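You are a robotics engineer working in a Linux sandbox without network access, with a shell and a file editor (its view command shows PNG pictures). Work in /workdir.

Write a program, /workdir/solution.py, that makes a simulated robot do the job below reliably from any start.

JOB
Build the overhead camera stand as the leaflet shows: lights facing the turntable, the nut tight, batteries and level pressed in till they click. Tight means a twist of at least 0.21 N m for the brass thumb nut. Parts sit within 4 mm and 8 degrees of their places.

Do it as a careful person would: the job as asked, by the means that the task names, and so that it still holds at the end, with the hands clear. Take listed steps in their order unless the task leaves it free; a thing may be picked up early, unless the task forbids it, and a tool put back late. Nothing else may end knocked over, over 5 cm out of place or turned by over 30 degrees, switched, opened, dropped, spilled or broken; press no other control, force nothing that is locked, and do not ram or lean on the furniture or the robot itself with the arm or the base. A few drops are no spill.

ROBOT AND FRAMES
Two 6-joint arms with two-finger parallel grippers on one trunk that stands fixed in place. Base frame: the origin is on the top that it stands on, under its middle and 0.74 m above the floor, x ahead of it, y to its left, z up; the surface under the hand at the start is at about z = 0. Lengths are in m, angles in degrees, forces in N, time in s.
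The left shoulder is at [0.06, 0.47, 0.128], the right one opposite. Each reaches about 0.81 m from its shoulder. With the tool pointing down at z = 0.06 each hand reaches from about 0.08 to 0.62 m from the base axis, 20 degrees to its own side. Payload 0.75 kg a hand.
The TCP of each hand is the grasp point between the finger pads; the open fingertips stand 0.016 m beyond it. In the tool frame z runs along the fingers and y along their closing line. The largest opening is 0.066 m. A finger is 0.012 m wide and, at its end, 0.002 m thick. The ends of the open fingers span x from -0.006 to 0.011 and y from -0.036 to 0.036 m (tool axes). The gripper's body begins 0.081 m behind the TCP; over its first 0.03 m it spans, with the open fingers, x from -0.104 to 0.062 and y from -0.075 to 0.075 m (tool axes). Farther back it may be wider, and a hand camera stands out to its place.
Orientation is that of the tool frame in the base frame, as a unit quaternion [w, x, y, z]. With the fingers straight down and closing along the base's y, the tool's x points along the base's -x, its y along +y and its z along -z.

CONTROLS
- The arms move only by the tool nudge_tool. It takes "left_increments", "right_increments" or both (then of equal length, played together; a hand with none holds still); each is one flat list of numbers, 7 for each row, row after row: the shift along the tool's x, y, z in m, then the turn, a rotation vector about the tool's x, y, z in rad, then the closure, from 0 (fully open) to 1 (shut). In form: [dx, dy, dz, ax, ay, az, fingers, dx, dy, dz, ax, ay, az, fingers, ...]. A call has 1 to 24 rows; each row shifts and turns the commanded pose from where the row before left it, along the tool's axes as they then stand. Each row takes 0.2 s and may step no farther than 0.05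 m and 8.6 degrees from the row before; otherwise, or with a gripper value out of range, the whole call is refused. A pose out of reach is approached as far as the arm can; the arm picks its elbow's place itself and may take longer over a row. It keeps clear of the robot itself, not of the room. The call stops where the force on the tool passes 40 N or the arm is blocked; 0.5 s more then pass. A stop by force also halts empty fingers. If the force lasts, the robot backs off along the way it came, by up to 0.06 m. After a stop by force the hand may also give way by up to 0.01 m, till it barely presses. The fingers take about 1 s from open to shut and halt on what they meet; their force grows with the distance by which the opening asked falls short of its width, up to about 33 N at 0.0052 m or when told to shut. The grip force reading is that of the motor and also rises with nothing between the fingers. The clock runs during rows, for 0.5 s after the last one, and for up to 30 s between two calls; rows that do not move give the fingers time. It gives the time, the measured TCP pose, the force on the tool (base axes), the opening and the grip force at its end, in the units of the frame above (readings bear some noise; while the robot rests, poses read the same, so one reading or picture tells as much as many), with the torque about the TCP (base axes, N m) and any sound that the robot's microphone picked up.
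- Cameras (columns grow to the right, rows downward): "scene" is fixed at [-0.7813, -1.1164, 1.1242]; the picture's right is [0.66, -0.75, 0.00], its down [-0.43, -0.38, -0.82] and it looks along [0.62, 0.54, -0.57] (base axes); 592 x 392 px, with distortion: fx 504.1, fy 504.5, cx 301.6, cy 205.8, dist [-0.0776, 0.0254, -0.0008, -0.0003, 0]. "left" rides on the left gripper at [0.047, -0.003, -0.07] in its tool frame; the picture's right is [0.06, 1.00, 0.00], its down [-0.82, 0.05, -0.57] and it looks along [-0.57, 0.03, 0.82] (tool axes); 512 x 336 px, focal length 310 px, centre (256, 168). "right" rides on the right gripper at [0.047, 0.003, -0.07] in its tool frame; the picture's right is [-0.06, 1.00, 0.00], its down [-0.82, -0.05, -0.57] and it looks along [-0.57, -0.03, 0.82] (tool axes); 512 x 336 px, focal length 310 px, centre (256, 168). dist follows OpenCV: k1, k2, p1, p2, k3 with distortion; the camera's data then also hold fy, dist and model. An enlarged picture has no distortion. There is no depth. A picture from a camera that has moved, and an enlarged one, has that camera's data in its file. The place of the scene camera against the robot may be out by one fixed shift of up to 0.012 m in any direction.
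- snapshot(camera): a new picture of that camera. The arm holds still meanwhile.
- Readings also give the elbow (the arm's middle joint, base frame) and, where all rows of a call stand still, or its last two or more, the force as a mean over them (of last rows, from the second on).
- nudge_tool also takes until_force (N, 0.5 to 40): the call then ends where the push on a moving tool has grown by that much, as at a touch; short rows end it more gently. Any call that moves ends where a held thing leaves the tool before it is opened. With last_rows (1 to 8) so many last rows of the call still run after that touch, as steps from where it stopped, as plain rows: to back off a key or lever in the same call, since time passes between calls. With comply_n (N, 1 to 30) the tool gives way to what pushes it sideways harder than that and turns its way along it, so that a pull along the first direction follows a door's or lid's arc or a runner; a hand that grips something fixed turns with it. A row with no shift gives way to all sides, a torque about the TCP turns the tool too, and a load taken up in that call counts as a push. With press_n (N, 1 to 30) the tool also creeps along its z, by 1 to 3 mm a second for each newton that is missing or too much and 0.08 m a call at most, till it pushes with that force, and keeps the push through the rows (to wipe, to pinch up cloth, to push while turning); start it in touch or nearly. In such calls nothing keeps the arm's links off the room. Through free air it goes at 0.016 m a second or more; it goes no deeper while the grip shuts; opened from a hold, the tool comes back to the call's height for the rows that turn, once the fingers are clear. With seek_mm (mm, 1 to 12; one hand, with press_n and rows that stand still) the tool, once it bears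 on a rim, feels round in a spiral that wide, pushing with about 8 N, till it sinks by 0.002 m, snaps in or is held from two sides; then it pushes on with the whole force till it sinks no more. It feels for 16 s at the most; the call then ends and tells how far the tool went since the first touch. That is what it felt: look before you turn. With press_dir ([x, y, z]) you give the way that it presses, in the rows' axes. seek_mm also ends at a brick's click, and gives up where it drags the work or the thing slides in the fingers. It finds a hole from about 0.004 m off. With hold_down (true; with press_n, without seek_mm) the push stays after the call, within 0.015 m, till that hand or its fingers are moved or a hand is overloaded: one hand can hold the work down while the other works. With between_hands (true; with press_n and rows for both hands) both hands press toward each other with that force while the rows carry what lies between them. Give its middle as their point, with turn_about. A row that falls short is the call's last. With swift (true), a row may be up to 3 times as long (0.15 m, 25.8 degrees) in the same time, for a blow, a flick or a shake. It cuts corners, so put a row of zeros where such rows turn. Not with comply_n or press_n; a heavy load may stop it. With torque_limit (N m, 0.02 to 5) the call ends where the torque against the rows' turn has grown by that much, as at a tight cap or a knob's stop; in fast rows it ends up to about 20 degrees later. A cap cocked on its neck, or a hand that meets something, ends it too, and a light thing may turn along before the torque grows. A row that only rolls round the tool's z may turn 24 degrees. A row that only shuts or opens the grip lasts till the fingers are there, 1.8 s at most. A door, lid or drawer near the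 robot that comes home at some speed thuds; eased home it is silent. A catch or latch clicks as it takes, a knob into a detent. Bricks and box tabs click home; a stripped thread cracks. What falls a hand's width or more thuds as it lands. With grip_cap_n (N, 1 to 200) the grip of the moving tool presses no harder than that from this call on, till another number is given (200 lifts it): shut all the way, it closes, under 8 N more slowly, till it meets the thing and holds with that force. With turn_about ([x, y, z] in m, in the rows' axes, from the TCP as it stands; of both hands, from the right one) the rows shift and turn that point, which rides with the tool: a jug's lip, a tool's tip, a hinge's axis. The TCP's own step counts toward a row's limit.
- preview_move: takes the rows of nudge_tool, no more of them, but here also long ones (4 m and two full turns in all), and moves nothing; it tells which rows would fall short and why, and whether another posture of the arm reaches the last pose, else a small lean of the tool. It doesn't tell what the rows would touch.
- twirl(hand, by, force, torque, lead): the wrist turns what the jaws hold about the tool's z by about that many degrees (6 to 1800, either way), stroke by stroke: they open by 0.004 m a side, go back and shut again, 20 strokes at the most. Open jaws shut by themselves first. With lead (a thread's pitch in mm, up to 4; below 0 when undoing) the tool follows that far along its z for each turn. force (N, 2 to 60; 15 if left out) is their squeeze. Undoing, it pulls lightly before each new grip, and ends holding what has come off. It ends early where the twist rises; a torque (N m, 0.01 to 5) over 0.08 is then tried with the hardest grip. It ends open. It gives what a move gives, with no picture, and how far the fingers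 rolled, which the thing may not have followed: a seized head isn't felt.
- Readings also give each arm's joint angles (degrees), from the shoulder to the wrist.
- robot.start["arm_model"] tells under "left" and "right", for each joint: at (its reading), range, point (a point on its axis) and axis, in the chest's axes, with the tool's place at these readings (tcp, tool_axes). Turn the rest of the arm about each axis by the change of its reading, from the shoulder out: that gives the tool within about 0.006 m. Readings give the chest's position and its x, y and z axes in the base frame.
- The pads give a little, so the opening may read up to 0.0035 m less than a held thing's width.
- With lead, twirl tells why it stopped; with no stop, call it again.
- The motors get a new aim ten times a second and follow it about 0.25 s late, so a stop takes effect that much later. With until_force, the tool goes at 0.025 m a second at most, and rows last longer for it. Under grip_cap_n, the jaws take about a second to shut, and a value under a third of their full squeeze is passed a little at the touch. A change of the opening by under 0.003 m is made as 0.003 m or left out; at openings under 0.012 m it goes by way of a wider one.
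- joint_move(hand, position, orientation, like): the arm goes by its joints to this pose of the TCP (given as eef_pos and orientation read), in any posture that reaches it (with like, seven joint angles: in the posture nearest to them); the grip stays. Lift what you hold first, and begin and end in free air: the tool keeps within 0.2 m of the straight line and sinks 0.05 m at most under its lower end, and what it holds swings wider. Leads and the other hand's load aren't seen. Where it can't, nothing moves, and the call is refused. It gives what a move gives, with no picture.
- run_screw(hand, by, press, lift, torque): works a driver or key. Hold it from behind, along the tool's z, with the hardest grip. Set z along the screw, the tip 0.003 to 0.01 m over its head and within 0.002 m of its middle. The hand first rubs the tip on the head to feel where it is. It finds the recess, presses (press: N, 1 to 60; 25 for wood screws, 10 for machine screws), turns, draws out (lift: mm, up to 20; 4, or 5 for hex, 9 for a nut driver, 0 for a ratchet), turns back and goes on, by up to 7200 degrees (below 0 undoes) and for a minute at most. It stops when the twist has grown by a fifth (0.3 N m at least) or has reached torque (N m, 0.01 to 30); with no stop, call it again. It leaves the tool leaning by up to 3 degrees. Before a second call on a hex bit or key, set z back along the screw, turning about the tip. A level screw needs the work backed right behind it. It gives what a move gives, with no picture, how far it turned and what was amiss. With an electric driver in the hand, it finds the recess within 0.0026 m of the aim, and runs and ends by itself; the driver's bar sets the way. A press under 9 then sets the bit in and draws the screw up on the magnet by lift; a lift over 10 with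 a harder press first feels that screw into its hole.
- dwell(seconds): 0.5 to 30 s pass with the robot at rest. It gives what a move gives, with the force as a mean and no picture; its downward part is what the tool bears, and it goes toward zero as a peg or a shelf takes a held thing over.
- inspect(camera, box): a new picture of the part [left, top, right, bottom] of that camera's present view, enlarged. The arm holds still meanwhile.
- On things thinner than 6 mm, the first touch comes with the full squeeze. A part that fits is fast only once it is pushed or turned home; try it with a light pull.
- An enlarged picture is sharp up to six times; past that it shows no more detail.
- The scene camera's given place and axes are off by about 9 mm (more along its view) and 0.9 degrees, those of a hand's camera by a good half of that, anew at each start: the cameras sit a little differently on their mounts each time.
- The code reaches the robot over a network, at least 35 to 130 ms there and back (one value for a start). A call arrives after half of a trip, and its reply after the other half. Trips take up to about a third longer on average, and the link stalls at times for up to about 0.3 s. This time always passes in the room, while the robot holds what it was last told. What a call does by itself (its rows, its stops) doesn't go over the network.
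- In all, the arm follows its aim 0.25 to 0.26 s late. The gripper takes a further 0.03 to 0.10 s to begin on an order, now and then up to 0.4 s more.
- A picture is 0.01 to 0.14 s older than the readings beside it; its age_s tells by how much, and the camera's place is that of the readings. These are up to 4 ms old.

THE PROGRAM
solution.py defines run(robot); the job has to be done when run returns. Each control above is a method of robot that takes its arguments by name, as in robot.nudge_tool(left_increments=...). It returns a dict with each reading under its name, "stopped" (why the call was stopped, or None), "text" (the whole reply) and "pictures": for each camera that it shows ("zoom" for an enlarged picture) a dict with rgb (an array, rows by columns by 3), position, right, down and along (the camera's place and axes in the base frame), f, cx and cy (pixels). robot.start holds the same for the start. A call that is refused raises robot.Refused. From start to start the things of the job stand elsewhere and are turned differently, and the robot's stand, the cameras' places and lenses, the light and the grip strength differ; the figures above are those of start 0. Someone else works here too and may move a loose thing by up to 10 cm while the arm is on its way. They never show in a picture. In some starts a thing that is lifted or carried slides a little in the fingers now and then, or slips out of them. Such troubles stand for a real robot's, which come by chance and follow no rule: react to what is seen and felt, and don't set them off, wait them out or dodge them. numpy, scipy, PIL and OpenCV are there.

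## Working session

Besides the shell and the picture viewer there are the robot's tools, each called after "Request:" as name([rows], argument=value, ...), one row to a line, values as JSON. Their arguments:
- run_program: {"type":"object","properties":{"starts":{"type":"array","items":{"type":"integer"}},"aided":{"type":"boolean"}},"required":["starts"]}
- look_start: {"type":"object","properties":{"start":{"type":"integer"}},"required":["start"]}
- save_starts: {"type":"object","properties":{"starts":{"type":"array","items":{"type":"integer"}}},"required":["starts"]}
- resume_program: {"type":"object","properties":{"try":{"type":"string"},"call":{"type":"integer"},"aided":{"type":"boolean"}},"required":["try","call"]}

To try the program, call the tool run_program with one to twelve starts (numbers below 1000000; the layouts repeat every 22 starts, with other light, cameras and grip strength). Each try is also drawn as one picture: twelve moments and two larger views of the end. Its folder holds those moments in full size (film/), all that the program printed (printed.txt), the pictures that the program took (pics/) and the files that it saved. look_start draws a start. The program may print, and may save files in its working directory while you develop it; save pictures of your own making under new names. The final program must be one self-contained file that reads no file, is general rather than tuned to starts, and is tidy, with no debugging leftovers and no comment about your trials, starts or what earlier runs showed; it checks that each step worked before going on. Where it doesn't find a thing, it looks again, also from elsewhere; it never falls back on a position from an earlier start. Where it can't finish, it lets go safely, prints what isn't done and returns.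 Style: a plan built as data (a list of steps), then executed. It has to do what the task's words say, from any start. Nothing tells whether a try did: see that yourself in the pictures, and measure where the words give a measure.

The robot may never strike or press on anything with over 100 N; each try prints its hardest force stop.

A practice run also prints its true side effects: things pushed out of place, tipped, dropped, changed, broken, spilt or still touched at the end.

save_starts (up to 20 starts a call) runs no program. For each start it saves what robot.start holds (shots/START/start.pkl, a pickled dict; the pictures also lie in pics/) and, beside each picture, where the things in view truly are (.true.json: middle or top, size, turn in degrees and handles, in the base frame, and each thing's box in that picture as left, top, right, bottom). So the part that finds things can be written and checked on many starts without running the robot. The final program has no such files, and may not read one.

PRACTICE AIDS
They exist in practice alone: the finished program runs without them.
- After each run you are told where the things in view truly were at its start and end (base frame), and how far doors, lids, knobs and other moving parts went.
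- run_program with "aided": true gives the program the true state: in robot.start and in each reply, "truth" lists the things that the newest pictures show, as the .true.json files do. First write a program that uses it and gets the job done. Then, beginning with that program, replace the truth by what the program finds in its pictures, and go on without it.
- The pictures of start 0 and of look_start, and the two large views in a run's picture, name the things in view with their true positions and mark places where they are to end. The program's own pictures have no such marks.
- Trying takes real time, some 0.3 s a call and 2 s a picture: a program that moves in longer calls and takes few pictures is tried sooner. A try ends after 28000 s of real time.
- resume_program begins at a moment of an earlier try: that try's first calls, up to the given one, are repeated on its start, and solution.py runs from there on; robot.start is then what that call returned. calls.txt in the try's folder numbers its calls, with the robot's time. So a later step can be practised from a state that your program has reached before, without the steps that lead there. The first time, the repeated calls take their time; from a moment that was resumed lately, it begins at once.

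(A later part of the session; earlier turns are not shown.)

Request:
run_program(starts=[12,13,14,15,16,17,18,19,20,21], aided=false)

```text
start 12: the program ran to its end; ended at 2561 s after 1439 calls; force stops 0; side effects: none; picture: runs/037_start12/film.png
truly, at the start (base frame, m): stand base middle [0.308, -0.018, 0.031], turned -93.0 degrees; turntable middle [0.277, -0.264, 0.014], turned 118.0 degrees; camera column middle [0.44, 0.426, 0.1], turned -120.0 degrees; camera arm middle [0.301, 0.192, 0.009], turned -91.0 degrees; small camera middle [0.525, -0.345, 0.025], turned -64.0 degrees; light post middle [0.393, 0.454, 0.046], turned -120.0 degrees; panel light middle [0.277, 0.328, 0.025], turned 36.0 degrees; light post middle [0.488, 0.398, 0.046], turned -120.0 degrees; panel light middle [0.062, 0.279, 0.025], turned 156.0 degrees; daylight diffuser middle [0.278, -0.422, 0.038], turned -125.0 degrees; white bounce card middle [0.314, -0.447, 0.049], turned -125.0 degrees; black bounce card middle [0.35, -0.472, 0.049], turned -125.0 degrees; brass thumb nut middle [0.548, -0.207, 0.008], turned -131.0 degrees; bubble level middle [0.127, -0.171, 0.008], turned -99.0 degrees; light battery middle [0.358, 0.272, 0.007], turned -172.0 degrees; light battery middle [0.092, -0.032, 0.007], turned 105.0 degrees
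truly, at the end (base frame, m): stand base middle [0.308, -0.018, 0.031], turned -93.0 degrees; turntable middle [0.28, -0.017, 0.025], turned 3.0 degrees; camera column middle [0.384, -0.022, 0.105], turned 87.0 degrees; camera arm middle [0.326, -0.02, 0.179], turned -93.0 degrees; small camera middle [0.277, -0.017, 0.185], turned 86.0 degrees; light post middle [0.286, 0.109, 0.051], turned -93.0 degrees; panel light middle [0.286, 0.118, 0.1], turned -3.0 degrees; daylight diffuser middle [0.285, 0.099, 0.115], turned -3.0 degrees; light post middle [0.275, -0.143, 0.051], turned 87.0 degrees; panel light middle [0.274, -0.152, 0.1], turned 177.0 degrees; daylight diffuser middle [0.274, -0.132, 0.115], turned -3.0 degrees; white bounce card middle [0.365, 0.052, 0.054], turned 122.0 degrees; black bounce card middle [0.36, -0.095, 0.053], turned -128.0 degrees; brass thumb nut middle [0.382, -0.023, 0.192], turned -177.0 degrees; bubble level middle [0.332, -0.02, 0.191], turned 76.0 degrees; light battery middle [0.287, 0.137, 0.113], turned 178.0 degrees
The left battery clicked in.
The right battery clicked in.
Trouble: the left arm was stopped (stopped in row 6 (left hand): the held thing left the tool; the commanded pose is now the measured one)
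The nut holds a twist of 0.42 N m.
The level clicked in.
The camera stand is built.

start 13: the program ran to its end; ended at 2461 s after 1404 calls; force stops 0; side effects: none; picture: runs/037_start13/film.png
truly, at the start (base frame, m): stand base middle [0.386, -0.095, 0.031], turned -88.0 degrees; turntable middle [0.047, -0.215, 0.014], turned -153.0 degrees; camera column middle [0.347, 0.277, 0.1], turned -84.0 degrees; camera arm middle [0.564, 0.208, 0.009], turned 148.0 degrees; small camera middle [0.463, -0.302, 0.025], turned -90.0 degrees; light post middle [0.292, 0.271, 0.046], turned -84.0 degrees; panel light middle [0.173, 0.334, 0.025], turned -42.0 degrees; daylight diffuser middle [0.276, -0.332, 0.038], turned -126.0 degrees; light post middle [0.402, 0.283, 0.046], turned -84.0 degrees; panel light middle [0.367, 0.183, 0.025], turned 124.0 degrees; daylight diffuser middle [0.311, -0.359, 0.038], turned -126.0 degrees; white bounce card middle [0.347, -0.385, 0.049], turned -126.0 degrees; black bounce card middle [0.382, -0.411, 0.049], turned -126.0 degrees; brass thumb nut middle [0.508, -0.492, 0.008], turned -3.0 degrees; bubble level middle [0.363, -0.578, 0.008], turned -132.0 degrees; light battery middle [0.464, 0.388, 0.007], turned -171.0 degrees
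truly, at the end (base frame, m): stand base middle [0.386, -0.095, 0.031], turned -88.0 degrees; turntable middle [0.358, -0.096, 0.025], turned -104.0 degrees; camera column middle [0.462, -0.094, 0.105], turned -88.0 degrees; camera arm middle [0.404, -0.096, 0.179], turned -89.0 degrees; small camera middle [0.356, -0.097, 0.185], turned -88.0 degrees; light post middle [0.362, -0.222, 0.051], turned -178.0 degrees; panel light middle [0.355, 0.039, 0.1], turned 2.0 degrees; daylight diffuser middle [0.355, 0.02, 0.115], turned -178.0 degrees; light post middle [0.355, 0.03, 0.051], turned 2.0 degrees; panel light middle [0.362, -0.231, 0.1], turned -178.0 degrees; daylight diffuser middle [0.362, -0.211, 0.115], turned 2.0 degrees; white bounce card middle [0.437, -0.022, 0.054], turned 127.0 degrees; black bounce card middle [0.443, -0.168, 0.053], turned -123.0 degrees; brass thumb nut middle [0.461, -0.095, 0.192], turned -61.0 degrees; bubble level middle [0.411, -0.096, 0.191], turned 160.0 degrees; light battery middle [0.354, 0.058, 0.113], turned -178.0 degrees
The left battery clicked in.
The right battery clicked in.
The nut holds a twist of 0.39 N m.
The level clicked in.
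The camera stand is built.

start 14: the program ran to its end; ended at 2960 s after 1600 calls; force stops 0; side effects: none; picture: runs/037_start14/film.png
truly, at the start (base frame, m): stand base middle [0.302, -0.01, 0.031], turned -93.0 degrees; turntable middle [0.253, -0.248, 0.014], turned 5.0 degrees; camera column middle [0.328, 0.427, 0.1], turned -96.0 degrees; camera arm middle [0.298, 0.195, 0.009], turned -90.0 degrees; small camera middle [0.474, -0.108, 0.025], turned 78.0 degrees; light post middle [0.274, 0.433, 0.046], turned -96.0 degrees; panel light middle [0.468, 0.072, 0.025], turned -80.0 degrees; daylight diffuser middle [0.372, -0.309, 0.038], turned -116.0 degrees; light post middle [0.383, 0.421, 0.046], turned -96.0 degrees; panel light middle [0.425, 0.248, 0.025], turned -70.0 degrees; daylight diffuser middle [0.411, -0.329, 0.038], turned -116.0 degrees; white bounce card middle [0.451, -0.348, 0.049], turned -116.0 degrees; black bounce card middle [0.49, -0.368, 0.049], turned -116.0 degrees; brass thumb nut middle [0.243, -0.403, 0.008], turned -180.0 degrees; bubble level middle [0.462, -0.237, 0.008], turned -73.0 degrees; light battery middle [0.11, 0.279, 0.007], turned -29.0 degrees
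truly, at the end (base frame, m): stand base middle [0.302, -0.01, 0.031], turned -93.0 degrees; turntable middle [0.274, -0.008, 0.025], turned -10.0 degrees; camera column middle [0.378, -0.014, 0.105], turned 87.0 degrees; camera arm middle [0.32, -0.012, 0.179], turned -94.0 degrees; small camera middle [0.272, -0.01, 0.185], turned 87.0 degrees; light post middle [0.281, 0.117, 0.051], turned 177.0 degrees; panel light middle [0.268, -0.144, 0.1], turned 177.0 degrees; daylight diffuser middle [0.281, 0.107, 0.115], turned 177.0 degrees; light post middle [0.269, -0.134, 0.051], turned -3.0 degrees; panel light middle [0.282, 0.127, 0.1], turned -3.0 degrees; daylight diffuser middle [0.269, -0.124, 0.115], turned -3.0 degrees; white bounce card middle [0.355, 0.058, 0.053], turned -58.0 degrees; black bounce card middle [0.348, -0.082, 0.053], turned 52.0 degrees; brass thumb nut middle [0.377, -0.015, 0.192], turned 65.0 degrees; bubble level middle [0.327, -0.012, 0.191], turned -122.0 degrees; light battery middle [0.267, -0.162, 0.113], turned -3.0 degrees
Trouble: the right arm was stopped (stopped in row 13 (right hand): the held thing left the tool; the commanded pose is now the measured one)
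The left battery clicked in.
The right battery clicked in.
Trouble: the right arm was stopped (stopped in row 10 (right hand): the held thing left the tool; the commanded pose is now the measured one)
The nut holds a twist of 0.43 N m.
The level clicked in.
The camera stand is built.

start 15: the program ran to its end; ended at 1052 s after 511 calls; force stops 0; side effects: none; picture: runs/037_start15/film.png
truly, at the start (base frame, m): stand base middle [0.267, 0.122, 0.031], turned 4.0 degrees; turntable middle [0.289, -0.128, 0.014], turned 73.0 degrees; camera column middle [0.361, 0.495, 0.1], turned -74.0 degrees; camera arm middle [0.42, 0.304, 0.009], turned -109.0 degrees; small camera middle [0.124, -0.124, 0.025], turned 161.0 degrees; light post middle [0.308, 0.48, 0.046], turned -74.0 degrees; panel light middle [0.208, 0.541, 0.025], turned -126.0 degrees; daylight diffuser middle [0.198, -0.308, 0.038], turned -110.0 degrees; light post middle [0.413, 0.51, 0.046], turned -74.0 degrees; panel light middle [0.231, 0.293, 0.025], turned 49.0 degrees; daylight diffuser middle [0.239, -0.323, 0.038], turned -110.0 degrees; black bounce card middle [0.322, -0.353, 0.049], turned -110.0 degrees; brass thumb nut middle [0.189, -0.032, 0.008], turned 4.0 degrees; bubble level middle [0.462, -0.395, 0.008], turned 113.0 degrees; light battery middle [0.427, -0.048, 0.007], turned -7.0 degrees; light battery middle [0.406, 0.631, 0.007], turned 145.0 degrees
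truly, at the end (base frame, m): stand base middle [0.267, 0.122, 0.031], turned 4.0 degrees; turntable middle [0.268, 0.095, 0.025], turned -107.0 degrees; camera column middle [0.361, 0.495, 0.1], turned -74.0 degrees; camera arm middle [0.42, 0.304, 0.009], turned -109.0 degrees; small camera middle [0.124, -0.124, 0.025], turned 161.0 degrees; light post middle [0.144, 0.086, 0.051], turned -86.0 degrees; panel light middle [0.208, 0.541, 0.025], turned -126.0 degrees; light post middle [0.394, 0.102, 0.051], turned 94.0 degrees; panel light middle [0.138, 0.086, 0.1], turned 94.0 degrees; white bounce card middle [0.192, 0.171, 0.054], turned 39.0 degrees; black bounce card middle [0.335, 0.176, 0.053], turned -31.0 degrees; brass thumb nut middle [0.189, -0.032, 0.008], turned 4.0 degrees; bubble level middle [0.462, -0.395, 0.008], turned 113.0 degrees; light battery middle [0.427, -0.048, 0.007], turned -7.0 degrees; light battery middle [0.406, 0.631, 0.007], turned 145.0 degrees; post block middle [0.361, 0.495, 0.015], turned 16.0 degrees
Trouble: the left arm was stopped (out of reach)
Trouble: the left arm was stopped (out of reach)
Trouble: the left arm was stopped (out of reach)
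Trouble: the left arm was stopped (out of reach)
Trouble: the left arm was stopped (out of reach)
Trouble: the left arm was stopped (out of reach)
Trouble: the left arm was stopped (out of reach)
Trouble: the left arm was stopped (out of reach)
Trouble: the left arm was stopped (out of reach)
Trouble: the left arm was stopped (out of reach)
Trouble: the left arm was stopped (out of reach)
Trouble: the left arm was stopped (out of reach)
Trouble: the left arm was stopped (out of reach)
Giving up: too many troubles, the last: the left arm was stopped (out of reach)
Trouble: the left arm was stopped (out of reach)
Not done: right light, left diffuser, right diffuser, left battery, right battery, column, arm, nut, camera, level

start 16: the program ran to its end; ended at 2844 s after 1522 calls; force stops 0; side effects: none; picture: runs/037_start16/film.png
truly, at the start (base frame, m): stand base middle [0.281, 0.116, 0.031], turned -94.0 degrees; turntable middle [0.101, -0.146, 0.014], turned 85.0 degrees; camera column middle [0.364, 0.57, 0.1], turned -57.0 degrees; camera arm middle [0.268, 0.354, 0.009], turned -87.0 degrees; small camera middle [0.349, -0.112, 0.025], turned 173.0 degrees; light post middle [0.318, 0.539, 0.046], turned -57.0 degrees; panel light middle [0.225, 0.487, 0.025], turned 140.0 degrees; daylight diffuser middle [0.231, -0.244, 0.038], turned -92.0 degrees; light post middle [0.41, 0.6, 0.046], turned -57.0 degrees; panel light middle [0.104, 0.329, 0.025], turned 80.0 degrees; daylight diffuser middle [0.275, -0.246, 0.038], turned -92.0 degrees; white bounce card middle [0.319, -0.248, 0.049], turned -92.0 degrees; black bounce card middle [0.363, -0.249, 0.049], turned -92.0 degrees; brass thumb nut middle [0.092, -0.288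, 0.008], turned 87.0 degrees; bubble level middle [0.113, 0.225, 0.008], turned -124.0 degrees; light battery middle [0.057, 0.607, 0.007], turned -123.0 degrees
truly, at the end (base frame, m): stand base middle [0.28, 0.116, 0.031], turned -94.0 degrees; turntable middle [0.253, 0.117, 0.025], turned -14.0 degrees; camera column middle [0.357, 0.111, 0.105], turned 176.0 degrees; camera arm middle [0.299, 0.117, 0.179], turned -95.0 degrees; small camera middle [0.251, 0.122, 0.185], turned -95.0 degrees; light post middle [0.244, -0.008, 0.051], turned -94.0 degrees; panel light middle [0.262, 0.253, 0.1], turned -4.0 degrees; daylight diffuser middle [0.262, 0.233, 0.115], turned -4.0 degrees; light post middle [0.262, 0.243, 0.051], turned 176.0 degrees; panel light middle [0.244, -0.018, 0.1], turned 176.0 degrees; daylight diffuser middle [0.245, 0.002, 0.115], turned -4.0 degrees; white bounce card middle [0.341, 0.186, 0.053], turned 121.0 degrees; black bounce card middle [0.331, 0.039, 0.053], turned -129.0 degrees; brass thumb nut middle [0.355, 0.112, 0.192], turned 154.0 degrees; bubble level middle [0.306, 0.117, 0.191], turned 105.0 degrees; light battery middle [0.264, 0.271, 0.113], turned -4.0 degrees
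Trouble: the left arm was stopped (out of reach)
Trouble: the left arm was stopped (out of reach)
Trouble: the left arm was stopped (out of reach)
Trouble: the left arm was stopped (out of reach)
Trouble: the left arm was stopped (out of reach)
Trouble: the left arm was stopped (out of reach)
Trouble: the left arm was stopped (out of reach)
Trouble: the left arm was stopped (out of reach)
Trouble: the left arm was stopped (out of reach)
Trouble: the left arm was stopped (out of reach)
Trouble: the left arm was stopped (out of reach)
Trouble: the left arm was stopped (out of reach)
Trouble: the left arm was stopped (out of reach)
Trouble: the left arm was stopped (out of reach)
Trouble: the left arm was stopped (out of reach)
Trouble: the left arm was stopped (stopped in row 10 (left hand): the force on the tool changed by as much as was asked; the commanded pose now lies on the row's line, as far along as the tool got)
The left battery clicked in.
The right battery clicked in.
The nut holds a twist of 0.32 N m.
The level clicked in.
The camera stand is built.

start 17: the program ran to its end; ended at 2576 s after 1398 calls; force stops 0; side effects: none; picture: runs/037_start17/film.png
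truly, at the start (base frame, m): stand base middle [0.317, 0.08, 0.031], turned -90.0 degrees; turntable middle [0.244, -0.158, 0.014], turned 16.0 degrees; camera column middle [0.264, 0.541, 0.1], turned -79.0 degrees; camera arm middle [0.24, 0.336, 0.009], turned -94.0 degrees; small camera middle [0.416, -0.17, 0.025], turned 91.0 degrees; light post middle [0.21, 0.53, 0.046], turned -79.0 degrees; panel light middle [0.517, 0.375, 0.025], turned 107.0 degrees; daylight diffuser middle [0.244, -0.295, 0.038], turned -96.0 degrees; light post middle [0.318, 0.552, 0.046], turned -79.0 degrees; panel light middle [0.383, 0.283, 0.025], turned -165.0 degrees; daylight diffuser middle [0.288, -0.299, 0.038], turned -96.0 degrees; white bounce card middle [0.332, -0.304, 0.049], turned -96.0 degrees; black bounce card middle [0.376, -0.309, 0.049], turned -96.0 degrees; brass thumb nut middle [0.401, -0.425, 0.008], turned -107.0 degrees; bubble level middle [0.096, -0.193, 0.008], turned -25.0 degrees; light battery middle [0.28, 0.423, 0.007], turned -66.0 degrees
truly, at the end (base frame, m): stand base middle [0.317, 0.08, 0.031], turned -90.0 degrees; turntable middle [0.29, 0.08, 0.025], turned -150.0 degrees; camera column middle [0.394, 0.08, 0.105], turned -180.0 degrees; camera arm middle [0.336, 0.081, 0.179], turned -91.0 degrees; small camera middle [0.287, 0.082, 0.185], turned 89.0 degrees; light post middle [0.29, -0.046, 0.051], turned -90.0 degrees; panel light middle [0.29, 0.216, 0.1], turned 0.0 degrees; daylight diffuser middle [0.291, 0.196, 0.115], turned -180.0 degrees; light post middle [0.29, 0.206, 0.051], turned -90.0 degrees; panel light middle [0.291, -0.055, 0.1], turned -180.0 degrees; daylight diffuser middle [0.29, -0.035, 0.115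], turned 0.0 degrees; white bounce card middle [0.374, 0.154, 0.053], turned -55.0 degrees; black bounce card middle [0.369, 0.008, 0.054], turned -125.0 degrees; brass thumb nut middle [0.392, 0.08, 0.192], turned -171.0 degrees; bubble level middle [0.342, 0.081, 0.191], turned -25.0 degrees; light battery middle [0.29, 0.234, 0.113], turned -179.0 degrees
Trouble: no way to take the panel light to its place
The left battery clicked in.
The right battery clicked in.
The nut holds a twist of 0.39 N m.
The level clicked in.
The camera stand is built.

start 18: the program ran to its end; ended at 2804 s after 1554 calls; force stops 0; side effects: none; picture: runs/037_start18/film.png
truly, at the start (base frame, m): stand base middle [0.303, -0.113, 0.031], turned -86.0 degrees; turntable middle [0.233, -0.375, 0.014], turned -63.0 degrees; camera column middle [0.322, 0.247, 0.1], turned -92.0 degrees; camera arm middle [0.468, -0.036, 0.009], turned 2.0 degrees; small camera middle [0.39, -0.423, 0.025], turned 133.0 degrees; light post middle [0.267, 0.249, 0.046], turned -92.0 degrees; panel light middle [0.131, 0.208, 0.025], turned 129.0 degrees; daylight diffuser middle [0.203, -0.526, 0.038], turned -102.0 degrees; light post middle [0.377, 0.245, 0.046], turned -92.0 degrees; panel light middle [0.506, 0.133, 0.025], turned 133.0 degrees; daylight diffuser middle [0.246, -0.535, 0.038], turned -102.0 degrees; white bounce card middle [0.289, -0.544, 0.049], turned -102.0 degrees; black bounce card middle [0.332, -0.553, 0.049], turned -102.0 degrees; brass thumb nut middle [0.52, -0.48, 0.008], turned 45.0 degrees; bubble level middle [0.064, -0.172, 0.008], turned -104.0 degrees; light battery middle [0.51, 0.266, 0.007], turned -160.0 degrees
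truly, at the end (base frame, m): stand base middle [0.303, -0.113, 0.031], turned -86.0 degrees; turntable middle [0.275, -0.115, 0.025], turned -18.0 degrees; camera column middle [0.379, -0.107, 0.105], turned -86.0 degrees; camera arm middle [0.321, -0.111, 0.179], turned -86.0 degrees; small camera middle [0.273, -0.114, 0.185], turned 94.0 degrees; light post middle [0.267, 0.011, 0.051], turned -86.0 degrees; panel light middle [0.266, 0.02, 0.1], turned 4.0 degrees; daylight diffuser middle [0.267, 0.0, 0.115], turned -176.0 degrees; light post middle [0.285, -0.241, 0.051], turned -86.0 degrees; panel light middle [0.285, -0.25, 0.1], turned -176.0 degrees; daylight diffuser middle [0.284, -0.23, 0.115], turned -176.0 degrees; white bounce card middle [0.35, -0.039, 0.054], turned -51.0 degrees; black bounce card middle [0.364, -0.183, 0.053], turned 59.0 degrees; brass thumb nut middle [0.377, -0.107, 0.192], turned -20.0 degrees; bubble level middle [0.328, -0.111, 0.191], turned 108.0 degrees; light battery middle [0.265, 0.039, 0.113], turned -176.0 degrees
Trouble: the right arm was stopped (stopped in row 6 (right hand): the held thing left the tool; the commanded pose is now the measured one)
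Trouble: the left arm was stopped (stopped in row 1 (left hand): the held thing left the tool; the commanded pose is now the measured one)
The left battery clicked in.
The right battery clicked in.
Trouble: the fingers didn't close on the camera arm
Trouble: the left arm was stopped (stopped in row 9 (left hand): the held thing left the tool; the commanded pose is now the measured one)
The nut holds a twist of 0.31 N m.
The level clicked in.
The camera stand is built.

start 19: the program ran to its end; ended at 2566 s after 1410 calls; force stops 0; side effects: none; picture: runs/037_start19/film.png
truly, at the start (base frame, m): stand base middle [0.321, -0.117, 0.031], turned 91.0 degrees; turntable middle [0.276, -0.38, 0.014], turned -82.0 degrees; camera column middle [0.259, 0.336, 0.1], turned -73.0 degrees; camera arm middle [0.293, 0.123, 0.009], turned -71.0 degrees; small camera middle [0.412, -0.325, 0.025], turned -111.0 degrees; light post middle [0.206, 0.32, 0.046], turned -73.0 degrees; panel light middle [0.487, 0.179, 0.025], turned -103.0 degrees; daylight diffuser middle [0.242, -0.545, 0.038], turned -87.0 degrees; light post middle [0.311, 0.352, 0.046], turned -73.0 degrees; panel light middle [0.56, 0.259, 0.025], turned -172.0 degrees; daylight diffuser middle [0.286, -0.543, 0.038], turned -87.0 degrees; white bounce card middle [0.329, -0.54, 0.049], turned -87.0 degrees; black bounce card middle [0.373, -0.537, 0.049], turned -87.0 degrees; brass thumb nut middle [0.497, -0.456, 0.008], turned 6.0 degrees; bubble level middle [0.091, -0.193, 0.008], turned -75.0 degrees; light battery middle [0.117, -0.054, 0.007], turned 46.0 degrees
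truly, at the end (base frame, m): stand base middle [0.321, -0.117, 0.031], turned 91.0 degrees; turntable middle [0.348, -0.117, 0.025], turned 25.0 degrees; camera column middle [0.244, -0.119, 0.105], turned -89.0 degrees; camera arm middle [0.302, -0.118, 0.179], turned 91.0 degrees; small camera middle [0.35, -0.118, 0.185], turned -90.0 degrees; panel light middle [0.351, -0.252, 0.1], turned -179.0 degrees; daylight diffuser middle [0.351, -0.232, 0.115], turned -179.0 degrees; light post middle [0.346, 0.009, 0.051], turned 91.0 degrees; panel light middle [0.346, 0.019, 0.1], turned 1.0 degrees; daylight diffuser middle [0.346, -0.001, 0.115], turned -179.0 degrees; white bounce card middle [0.267, -0.193, 0.053], turned -54.0 degrees; black bounce card middle [0.27, -0.048, 0.053], turned 56.0 degrees; brass thumb nut middle [0.246, -0.118, 0.192], turned -173.0 degrees; bubble level middle [0.296, -0.118, 0.191], turned 65.0 degrees; light battery middle [0.351, -0.27, 0.113], turned -179.0 degrees; light battery middle [0.345, 0.037, 0.113], turned -179.0 degrees
Trouble: the left arm was stopped (out of reach)
The left battery clicked in.
The right battery clicked in.
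The nut holds a twist of 0.39 N m.
The level clicked in.
The camera stand is built.

start 20: the program ran to its end; ended at 2592 s after 1411 calls; force stops 0; side effects: none; picture: runs/037_start20/film.png
truly, at the start (base frame, m): stand base middle [0.284, 0.002, 0.031], turned 2.0 degrees; turntable middle [0.184, -0.195, 0.014], turned -101.0 degrees; camera column middle [0.34, 0.488, 0.1], turned -71.0 degrees; camera arm middle [0.252, 0.237, 0.009], turned -63.0 degrees; small camera middle [0.026, -0.156, 0.025], turned 34.0 degrees; light post middle [0.288, 0.47, 0.046], turned -71.0 degrees; panel light middle [0.078, 0.121, 0.025], turned 29.0 degrees; daylight diffuser middle [0.224, -0.376, 0.038], turned -87.0 degrees; light post middle [0.392, 0.506, 0.046], turned -71.0 degrees; panel light middle [0.395, 0.213, 0.025], turned -168.0 degrees; daylight diffuser middle [0.268, -0.373, 0.038], turned -87.0 degrees; white bounce card middle [0.312, -0.371, 0.049], turned -87.0 degrees; black bounce card middle [0.356, -0.369, 0.049], turned -87.0 degrees; brass thumb nut middle [0.402, -0.188, 0.008], turned 26.0 degrees; bubble level middle [0.069, -0.095, 0.008], turned 33.0 degrees; light battery middle [0.264, 0.364, 0.007], turned -110.0 degrees
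truly, at the end (base frame, m): stand base middle [0.284, 0.002, 0.031], turned 2.0 degrees; turntable middle [0.284, -0.026, 0.025], turned 26.0 degrees; camera column middle [0.281, 0.078, 0.105], turned -178.0 degrees; camera arm middle [0.282, 0.02, 0.179], turned 1.0 degrees; small camera middle [0.283, -0.028, 0.185], turned -179.0 degrees; light post middle [0.159, -0.029, 0.051], turned -88.0 degrees; panel light middle [0.149, -0.029, 0.1], turned 92.0 degrees; daylight diffuser middle [0.169, -0.028, 0.115], turned 92.0 degrees; light post middle [0.411, -0.022, 0.051], turned 2.0 degrees; panel light middle [0.42, -0.022, 0.1], turned -88.0 degrees; daylight diffuser middle [0.4, -0.022, 0.115], turned 92.0 degrees; white bounce card middle [0.213, 0.049, 0.053], turned 37.0 degrees; black bounce card middle [0.354, 0.056, 0.054], turned -33.0 degrees; brass thumb nut middle [0.281, 0.077, 0.192], turned -36.0 degrees; bubble level middle [0.282, 0.027, 0.191], turned 48.0 degrees; light battery middle [0.439, -0.021, 0.113], turned 91.0 degrees
The left battery clicked in.
The right battery clicked in.
The nut holds a twist of 0.34 N m.
The level clicked in.
The camera stand is built.

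start 21: the program ran to its end; ended at 2699 s after 1579 calls; force stops 0; side effects: none; picture: runs/037_start21/film.png
truly, at the start (base frame, m): stand base middle [0.315, 0.001, 0.031], turned -94.0 degrees; turntable middle [0.244, -0.295, 0.014], turned -172.0 degrees; camera column middle [0.339, 0.303, 0.1], turned -81.0 degrees; camera arm middle [0.092, 0.156, 0.009], turned 11.0 degrees; small camera middle [0.214, -0.403, 0.025], turned 148.0 degrees; light post middle [0.285, 0.294, 0.046], turned -81.0 degrees; panel light middle [0.113, 0.315, 0.025], turned -107.0 degrees; daylight diffuser middle [0.359, -0.334, 0.038], turned -107.0 degrees; light post middle [0.394, 0.311, 0.046], turned -81.0 degrees; panel light middle [0.323, 0.473, 0.025], turned 4.0 degrees; daylight diffuser middle [0.401, -0.347, 0.038], turned -107.0 degrees; white bounce card middle [0.443, -0.36, 0.049], turned -107.0 degrees; black bounce card middle [0.485, -0.372, 0.049], turned -107.0 degrees; brass thumb nut middle [0.478, -0.218, 0.008], turned -115.0 degrees; bubble level middle [0.143, -0.33, 0.008], turned 0.0 degrees; light battery middle [0.581, 0.378, 0.007], turned 124.0 degrees
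truly, at the end (base frame, m): stand base middle [0.315, 0.001, 0.031], turned -94.0 degrees; turntable middle [0.288, 0.002, 0.025], turned 29.0 degrees; camera column middle [0.391, -0.005, 0.105], turned -94.0 degrees; camera arm middle [0.333, -0.001, 0.179], turned -94.0 degrees; small camera middle [0.285, 0.003, 0.185], turned 86.0 degrees; panel light middle [0.279, -0.133, 0.1], turned 176.0 degrees; daylight diffuser middle [0.296, 0.118, 0.115], turned 176.0 degrees; light post middle [0.297, 0.128, 0.051], turned 86.0 degrees; panel light middle [0.297, 0.138, 0.1], turned -4.0 degrees; daylight diffuser middle [0.28, -0.113, 0.115], turned -4.0 degrees; white bounce card middle [0.373, 0.069, 0.054], turned -59.0 degrees; black bounce card middle [0.359, -0.073, 0.053], turned 51.0 degrees; brass thumb nut middle [0.39, -0.005, 0.192], turned -27.0 degrees; bubble level middle [0.34, -0.001, 0.191], turned -158.0 degrees; light battery middle [0.298, 0.156, 0.113], turned 176.0 degrees; light battery middle [0.278, -0.151, 0.113], turned 176.0 degrees
The left battery clicked in.
The right battery clicked in.
Trouble: the right arm can't reach there
Trouble: the left arm can't reach there
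The nut holds a twist of 0.43 N m.
The level clicked in.
The camera stand is built.
```

```bash
cd /workdir && ls runs | tail -15 && wc -l src/* && cat src/f_arm.py
```

```text
035_start116
035_start117
035_start119
035_start121
036_start0
037_start12
037_start13
037_start14
037_start15
037_start16
037_start17
037_start18
037_start19
037_start20
037_start21
    90 src/a_geometry.py
    50 src/b_kinematics.py
   272 src/c_shapes.py
   154 src/d_parts.py
   272 src/e_vision.py
   209 src/f_arm.py
   247 src/g_cell.py
   406 src/h_find.py
     1 src/head.txt
   176 src/i_route.py
   199 src/j_survey.py
   251 src/k_skills.py
   113 src/l_nut.py
   153 src/m_mend.py
    24 src/p_plan.py
   130 src/q_run.py
  2747 total
# ---------------------------------------------------------------- one arm with its hand and camera

HAND_DOUBT = spread((2, 2, 2, 0.4, 0.4, 0.4))
PARKED = np.array([6.0, -30, 100, 0, 80, 0])
FRICTION = np.array([0.13, 0.5, 0.55, 0.2, 0.15, 0.5])
TOUCH, FIRM_PUSH = 26.0, 33.0
STIFFNESS = np.array([2500, 4700, 4200, 1200, 1500, 500])  # N mm for each degree


class Trouble(Exception):
    """Something went wrong that another try may mend."""


class Failure(Exception):
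    """The job can't be finished."""


class Arm:
    """Knows where its hand truly is: the motors' angles plus fixed offsets, corrected locally by pictures.

    The joints trail their orders. So each order leads the goal by the friction, in degrees, and by a learnt bias.
    """

    def __init__(self, robot, hand):
        self.robot, self.hand, self.peer, self.held = robot, hand, None, None
        self.kinematics = Kinematics(robot.start, hand)
        self.aim = pose_from_reading(robot.start, hand)
        self.mount = inverse(self.aim) @ told_camera(robot.start["pictures"][hand])
        self.whole, self.table_tone = Picture(robot.start["pictures"][hand], self, None), np.zeros(3)
        self.offsets, self.bias, self.play, self.strain = np.zeros((4, 6))
        self.motors = self.goal = self.kinematics.solve(self.aim)
        self.frame, self.friction, self.closure, self.clicks = Frame(self.aim), FRICTION, 0.0, 0
        self.held_gap, self.adrift, self.trail = 0.0, True, [PARKED]
        self.note(robot.start)

    def note(self, reply):
        drift = self.drift()
        self.motors = self.kinematics.solve(pose_from_reading(reply, self.hand))
        self.gap = reply[self.hand + "_finger_gap"] * 1000
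        self.force, self.torque = np.array(reply[self.hand + "_wrist_force"]), np.array(reply[self.hand + "_torque"])
        self.frame.anchor(drift @ self.kinematics.forward(self.joints()), HAND_DOUBT)

    def moved(self, reply):
        """Takes in the reply to a move. Earlier pictures keep the frame that the hand had then."""
        self.frame = copy(self.frame)
        if self.held:
            self.held.parent = self.frame
        self.clicks += any(sound in reply["text"].partition("heard:")[2] for sound in ("snap", "click"))
        self.note(reply)
        self.peer.note(reply)

    def joints(self):
        return self.motors + self.offsets

    def drift(self):
        return self.frame.pose @ inverse(self.kinematics.forward(self.joints()))

    def joints_for(self, pose):
        return self.kinematics.solve(inverse(self.drift()) @ pose)

    def goal_pose(self):
        return self.drift() @ self.kinematics.forward(self.goal)

    def leeway(self, joints):
        return np.minimum(self.kinematics.leeway(joints), self.kinematics.leeway(joints - self.offsets))

    def bodies(self, joints=None):
        """(shape, frame) for each link, as they stand or in another posture."""
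        chain = self.kinematics.chain(self.joints() if joints is None else joints)
        hand = self.frame if joints is None else Frame(chain[-1])
        return [(FINGERS[side], Frame(shift(y=side * self.gap / 2), parent=hand)) for side in FINGERS] + [
            (HAND, hand), (LOWER_ARM, Frame(chain[2])), (TOP_ARM, Frame(chain[1]))]

    def space(self, postures):
        """(shape, pose) for each link in each of the postures."""
        return [(shape, frame.world()) for joints in postures for shape, frame in self.bodies(joints)]

    def clouds(self, joints, gap, load=None):
        """(cloud, poses) for postures: of the hand's body, of the fingers with a held load, and of the links."""
        chain = self.kinematics.chain(joints)
        body, fingers = hand_clouds(chain[-1], gap)
        return (body, fingers + ([(load.kind.cloud, chain[-1] @ load.pose)] if load else []),
                [(cloud, chain[2]) for cloud in LOWER_ARM_CLOUDS] + [(cloud, chain[1]) for cloud in TOP_ARM_CLOUDS])

    def order(self, joints):
        self.play, self.goal = np.clip(self.play + (joints - self.goal) / 0.2, -1, 1), joints
        return joints - self.offsets + self.bias + self.play * self.friction + self.strain

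    def reset_aim(self, joints):
        """Goes a short way in free air by an absolute order, so that the commanded pose is known."""
        order = self.order(joints)
        pose = self.kinematics.forward(order)
        self.moved(self.robot.joint_move(hand=self.hand, position=(pose[:3, 3] / 1000).tolist(),
                                         orientation=np.roll(Rotation.from_matrix(pose[:3, :3]).as_quat(), 1).tolist(),
                                         like=np.insert(order, 2, 0).tolist()))
        self.aim, self.adrift = pose, False

    def send(self, poses, **options):
        """Commands these poses, one to a row. Tells why it was stopped, if it was."""
        for first in range(0, len(poses), 24):
            aims = np.concatenate([[self.aim], poses[first:first + 24]])
            steps = step_of(inverse(aims[:-1]) @ aims[1:]) * np.repeat([0.001, DEG], 3)
            rows = np.c_[steps.round(7), np.full(len(steps), self.closure)]
            reply = self.robot.nudge_tool(**{self.hand + "_increments": rows.ravel().tolist()}, **options)
            self.aim = aims[-1]
            self.moved(reply)
            stopped = reply["stopped"] or ("out of reach" if "out of reach" in reply["text"] else None)
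            if stopped:
                self.aim, self.goal, self.adrift = pose_from_reading(reply, self.hand), self.joints(), True
                return stopped
            if any(arm.held and arm.gap < arm.held_gap / 2 for arm in (self, self.peer)):
                return "the held thing slipped"
        return None

    def follow(self, path, stride=45.0, **options):
        """Moves through joint angles, in rows that the robot takes."""
        orders, poses = [self.kinematics.solve(self.aim), *map(self.order, path)], []
        for here, there in zip(orders, orders[1:]):
            rows = 1
            while True:
                stretch = self.kinematics.forward(np.linspace(here, there, rows + 1))
                distance, angle = gap_between(stretch[:-1], stretch[1:])
                if distance.max() < stride and angle.max() < 8.3 and np.abs(there - here).max() < 12 * rows:
                    break
                rows += 1
            poses += list(stretch[1:])
        return self.send(poses, **options)

    def move(self, path, stride=45.0, **options):
        stopped = self.follow(path, stride, **options)
        if stopped:
            raise Trouble(f"the {self.hand} arm was stopped ({stopped})")

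    def learn(self, gain):
        """Corrects the bias by what the last move through free air missed."""
        self.bias = np.clip(self.bias + gain * np.clip(self.goal - self.joints(), -2.5, 2.5), -6, 6)

    def line(self, start, end, stride):
        """Joint angles along a straight line, with both its ends."""
        step = step_of(inverse(start) @ end)
        rows = int(max(np.linalg.norm(step[:3]) / stride, np.linalg.norm(step[3:]) / 4)) + 1
        path = self.joints_for(start @ motion(np.linspace(0, 1, rows + 1)[:, None] * step))
        if self.leeway(path).min() < min(-3, self.leeway(self.goal) - 1) or np.abs(path - self.goal).max() > 90:
            raise Trouble(f"the {self.hand} arm can't reach there")
        return path

    def glide(self, pose, stride=8.0):
        path = self.line(self.goal_pose(), pose, stride)
        self.move([0.8 * path[0] + 0.2 * path[1], *path[1:]])

    def run_in(self, start, end, slack=0.7):
        """Runs along a line. Each joint first takes up its slack, which makes the run much the same each time.

        Tells by how much more each joint trailed than its friction accounts for.
        """
        path = self.line(start, end, 5.0)
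        back = np.where(path[0] < path[-1], -slack, slack)
        self.move([path[0] + back])
        play, miss = self.play, self.goal - self.joints()
        self.move([path[0] + back / 2, *path], until_force=TOUCH)
        return (self.play - play) / 4 * (self.goal - self.joints() - miss)

    def settle(self, start, end, tip, tolerance, tries=4):
        """Repeats a run through free air until the hand's point tip ends where it should, sideways above all."""
        way = unit((end - start)[:3, 3])
        for gain in (0.9, 0.7, 0.5, 0.5, 0.5, 0.5)[:tries]:
            friction = np.clip(self.friction + 0.5 * self.run_in(start, end), 0.6 * FRICTION, 2.4 * FRICTION)
            self.friction, self.bias = friction, self.bias - self.play * (friction - self.friction)
            miss = carry(self.frame.pose, tip) - carry(end, tip)
            close = np.linalg.norm(miss - 0.6 * (miss @ way) * way) < tolerance
            self.learn(0.5 if close else gain)
            if close:
                return

    def lean_on(self, tip, force):
        """From now on, orders lead the goal by as much as makes the hand's point tip push with that force."""
        chain = self.kinematics.chain(self.goal)
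        levers = [np.cross(frame[:3, axis], carry(chain[-1], tip) - frame[:3, 3])
                  for frame, axis in zip(chain, (2, 1, 1, 2, 1, 2))]
        self.strain = self.kinematics.sense * (np.array(levers) @ force) / STIFFNESS

    def press(self, tip):
        """Pushes the hand's point tip straight down, harder and harder, till something clicks.

        It circles a little, so that the part doesn't jam. The joints' friction takes a share of the push, so the
        last step goes up to the robot's own limit.
        """
        start, clicks, aside, force = self.frame.pose, self.clicks, np.zeros(3), 6
        while force < 75:
            last = self.clicks > clicks or self.force[2] > FIRM_PUSH
            force += 14 if last and self.clicks == clicks else 4
            self.lean_on(tip, aside - force * UP)
            circle = 3 * turn("z", np.arange(0, 361, 45))[:, :3, 0] if force > 20 and not last else np.zeros((0, 3))
            stopped = self.follow(self.joints_for(shift(*np.vstack([circle, np.zeros((3, 3))]).T) @ start))
            gone = carry(self.frame.pose, tip) - carry(start, tip)
            aside[:2] = np.clip(aside[:2] - 0.5 * gone[:2], -6, 6)
            if last or stopped or np.linalg.norm(gone[:2]) > 12:
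                break
        self.strain = np.zeros(6)
        self.follow([self.joints_for(shift(z=gone[2] + 3) @ start)] * 2)

    def relax(self):
        """Orders the joints to where they are, so that the hand doesn't spring aside when it lets go."""
        self.goal, self.play, self.strain = self.joints(), np.zeros(6), np.zeros(6)
        self.move([self.goal])

    def set_jaws(self, gap):
        self.closure = float(np.clip(1 - gap / WIDEST, 0, 1))
        self.send([self.aim])
```

```bash
cd /workdir && cat runs/037_start15/printed.txt | head -60; tail -40 runs/037_start15/calls.txt; ls runs/037_start15 runs/037_start15/film
```

```text
Trouble: the left arm was stopped (out of reach)
Trouble: the left arm was stopped (out of reach)
Trouble: the left arm was stopped (out of reach)
Trouble: the left arm was stopped (out of reach)
Trouble: the left arm was stopped (out of reach)
Trouble: the left arm was stopped (out of reach)
Trouble: the left arm was stopped (out of reach)
Trouble: the left arm was stopped (out of reach)
Trouble: the left arm was stopped (out of reach)
Trouble: the left arm was stopped (out of reach)
Trouble: the left arm was stopped (out of reach)
Trouble: the left arm was stopped (out of reach)
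Trouble: the left arm was stopped (out of reach)
Giving up: too many troubles, the last: the left arm was stopped (out of reach)
Trouble: the left arm was stopped (out of reach)
Not done: right light, left diffuser, right diffuser, left battery, right battery, column, arm, nut, camera, level
472 953.5 s joint_move
473 953.5 s inspect
474 954.8 s nudge_tool
475 955.5 s nudge_tool
476 957.0 s nudge_tool
477 959.2 s nudge_tool
478 960.5 s nudge_tool
479 961.2 s joint_move
480 961.3 s inspect
481 966.1 s nudge_tool
482 966.1 s inspect
483 969.5 s nudge_tool
484 969.5 s inspect
485 993.2 s nudge_tool
486 993.2 s inspect
487 995.9 s nudge_tool
488 995.9 s inspect
489 1001.2 s nudge_tool
490 1001.3 s inspect
491 1025.1 s nudge_tool
492 1025.2 s inspect
493 1026.4 s nudge_tool
494 1027.1 s nudge_tool
495 1028.2 s nudge_tool
496 1030.8 s nudge_tool
497 1031.5 s joint_move
498 1031.6 s snapshot
499 1032.8 s nudge_tool
500 1033.5 s nudge_tool
501 1035.3 s nudge_tool
502 1036.0 s nudge_tool
503 1037.8 s nudge_tool
504 1037.9 s snapshot
505 1039.1 s nudge_tool
506 1042.3 s nudge_tool
507 1044.4 s nudge_tool
508 1045.2 s nudge_tool
509 1048.4 s nudge_tool
510 1049.1 s nudge_tool
511 1051.9 s nudge_tool
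runs/037_start15:
calls.txt
film
film.png
pics
printed.txt
solution.py

runs/037_start15/film:
00_0s.png
01_46s.png
02_73s.png
03_114s.png
04_201s.png
05_255s.png
06_356s.png
07_445s.png
08_613s.png
09_848s.png
10_943s.png
11_1052s.png
```

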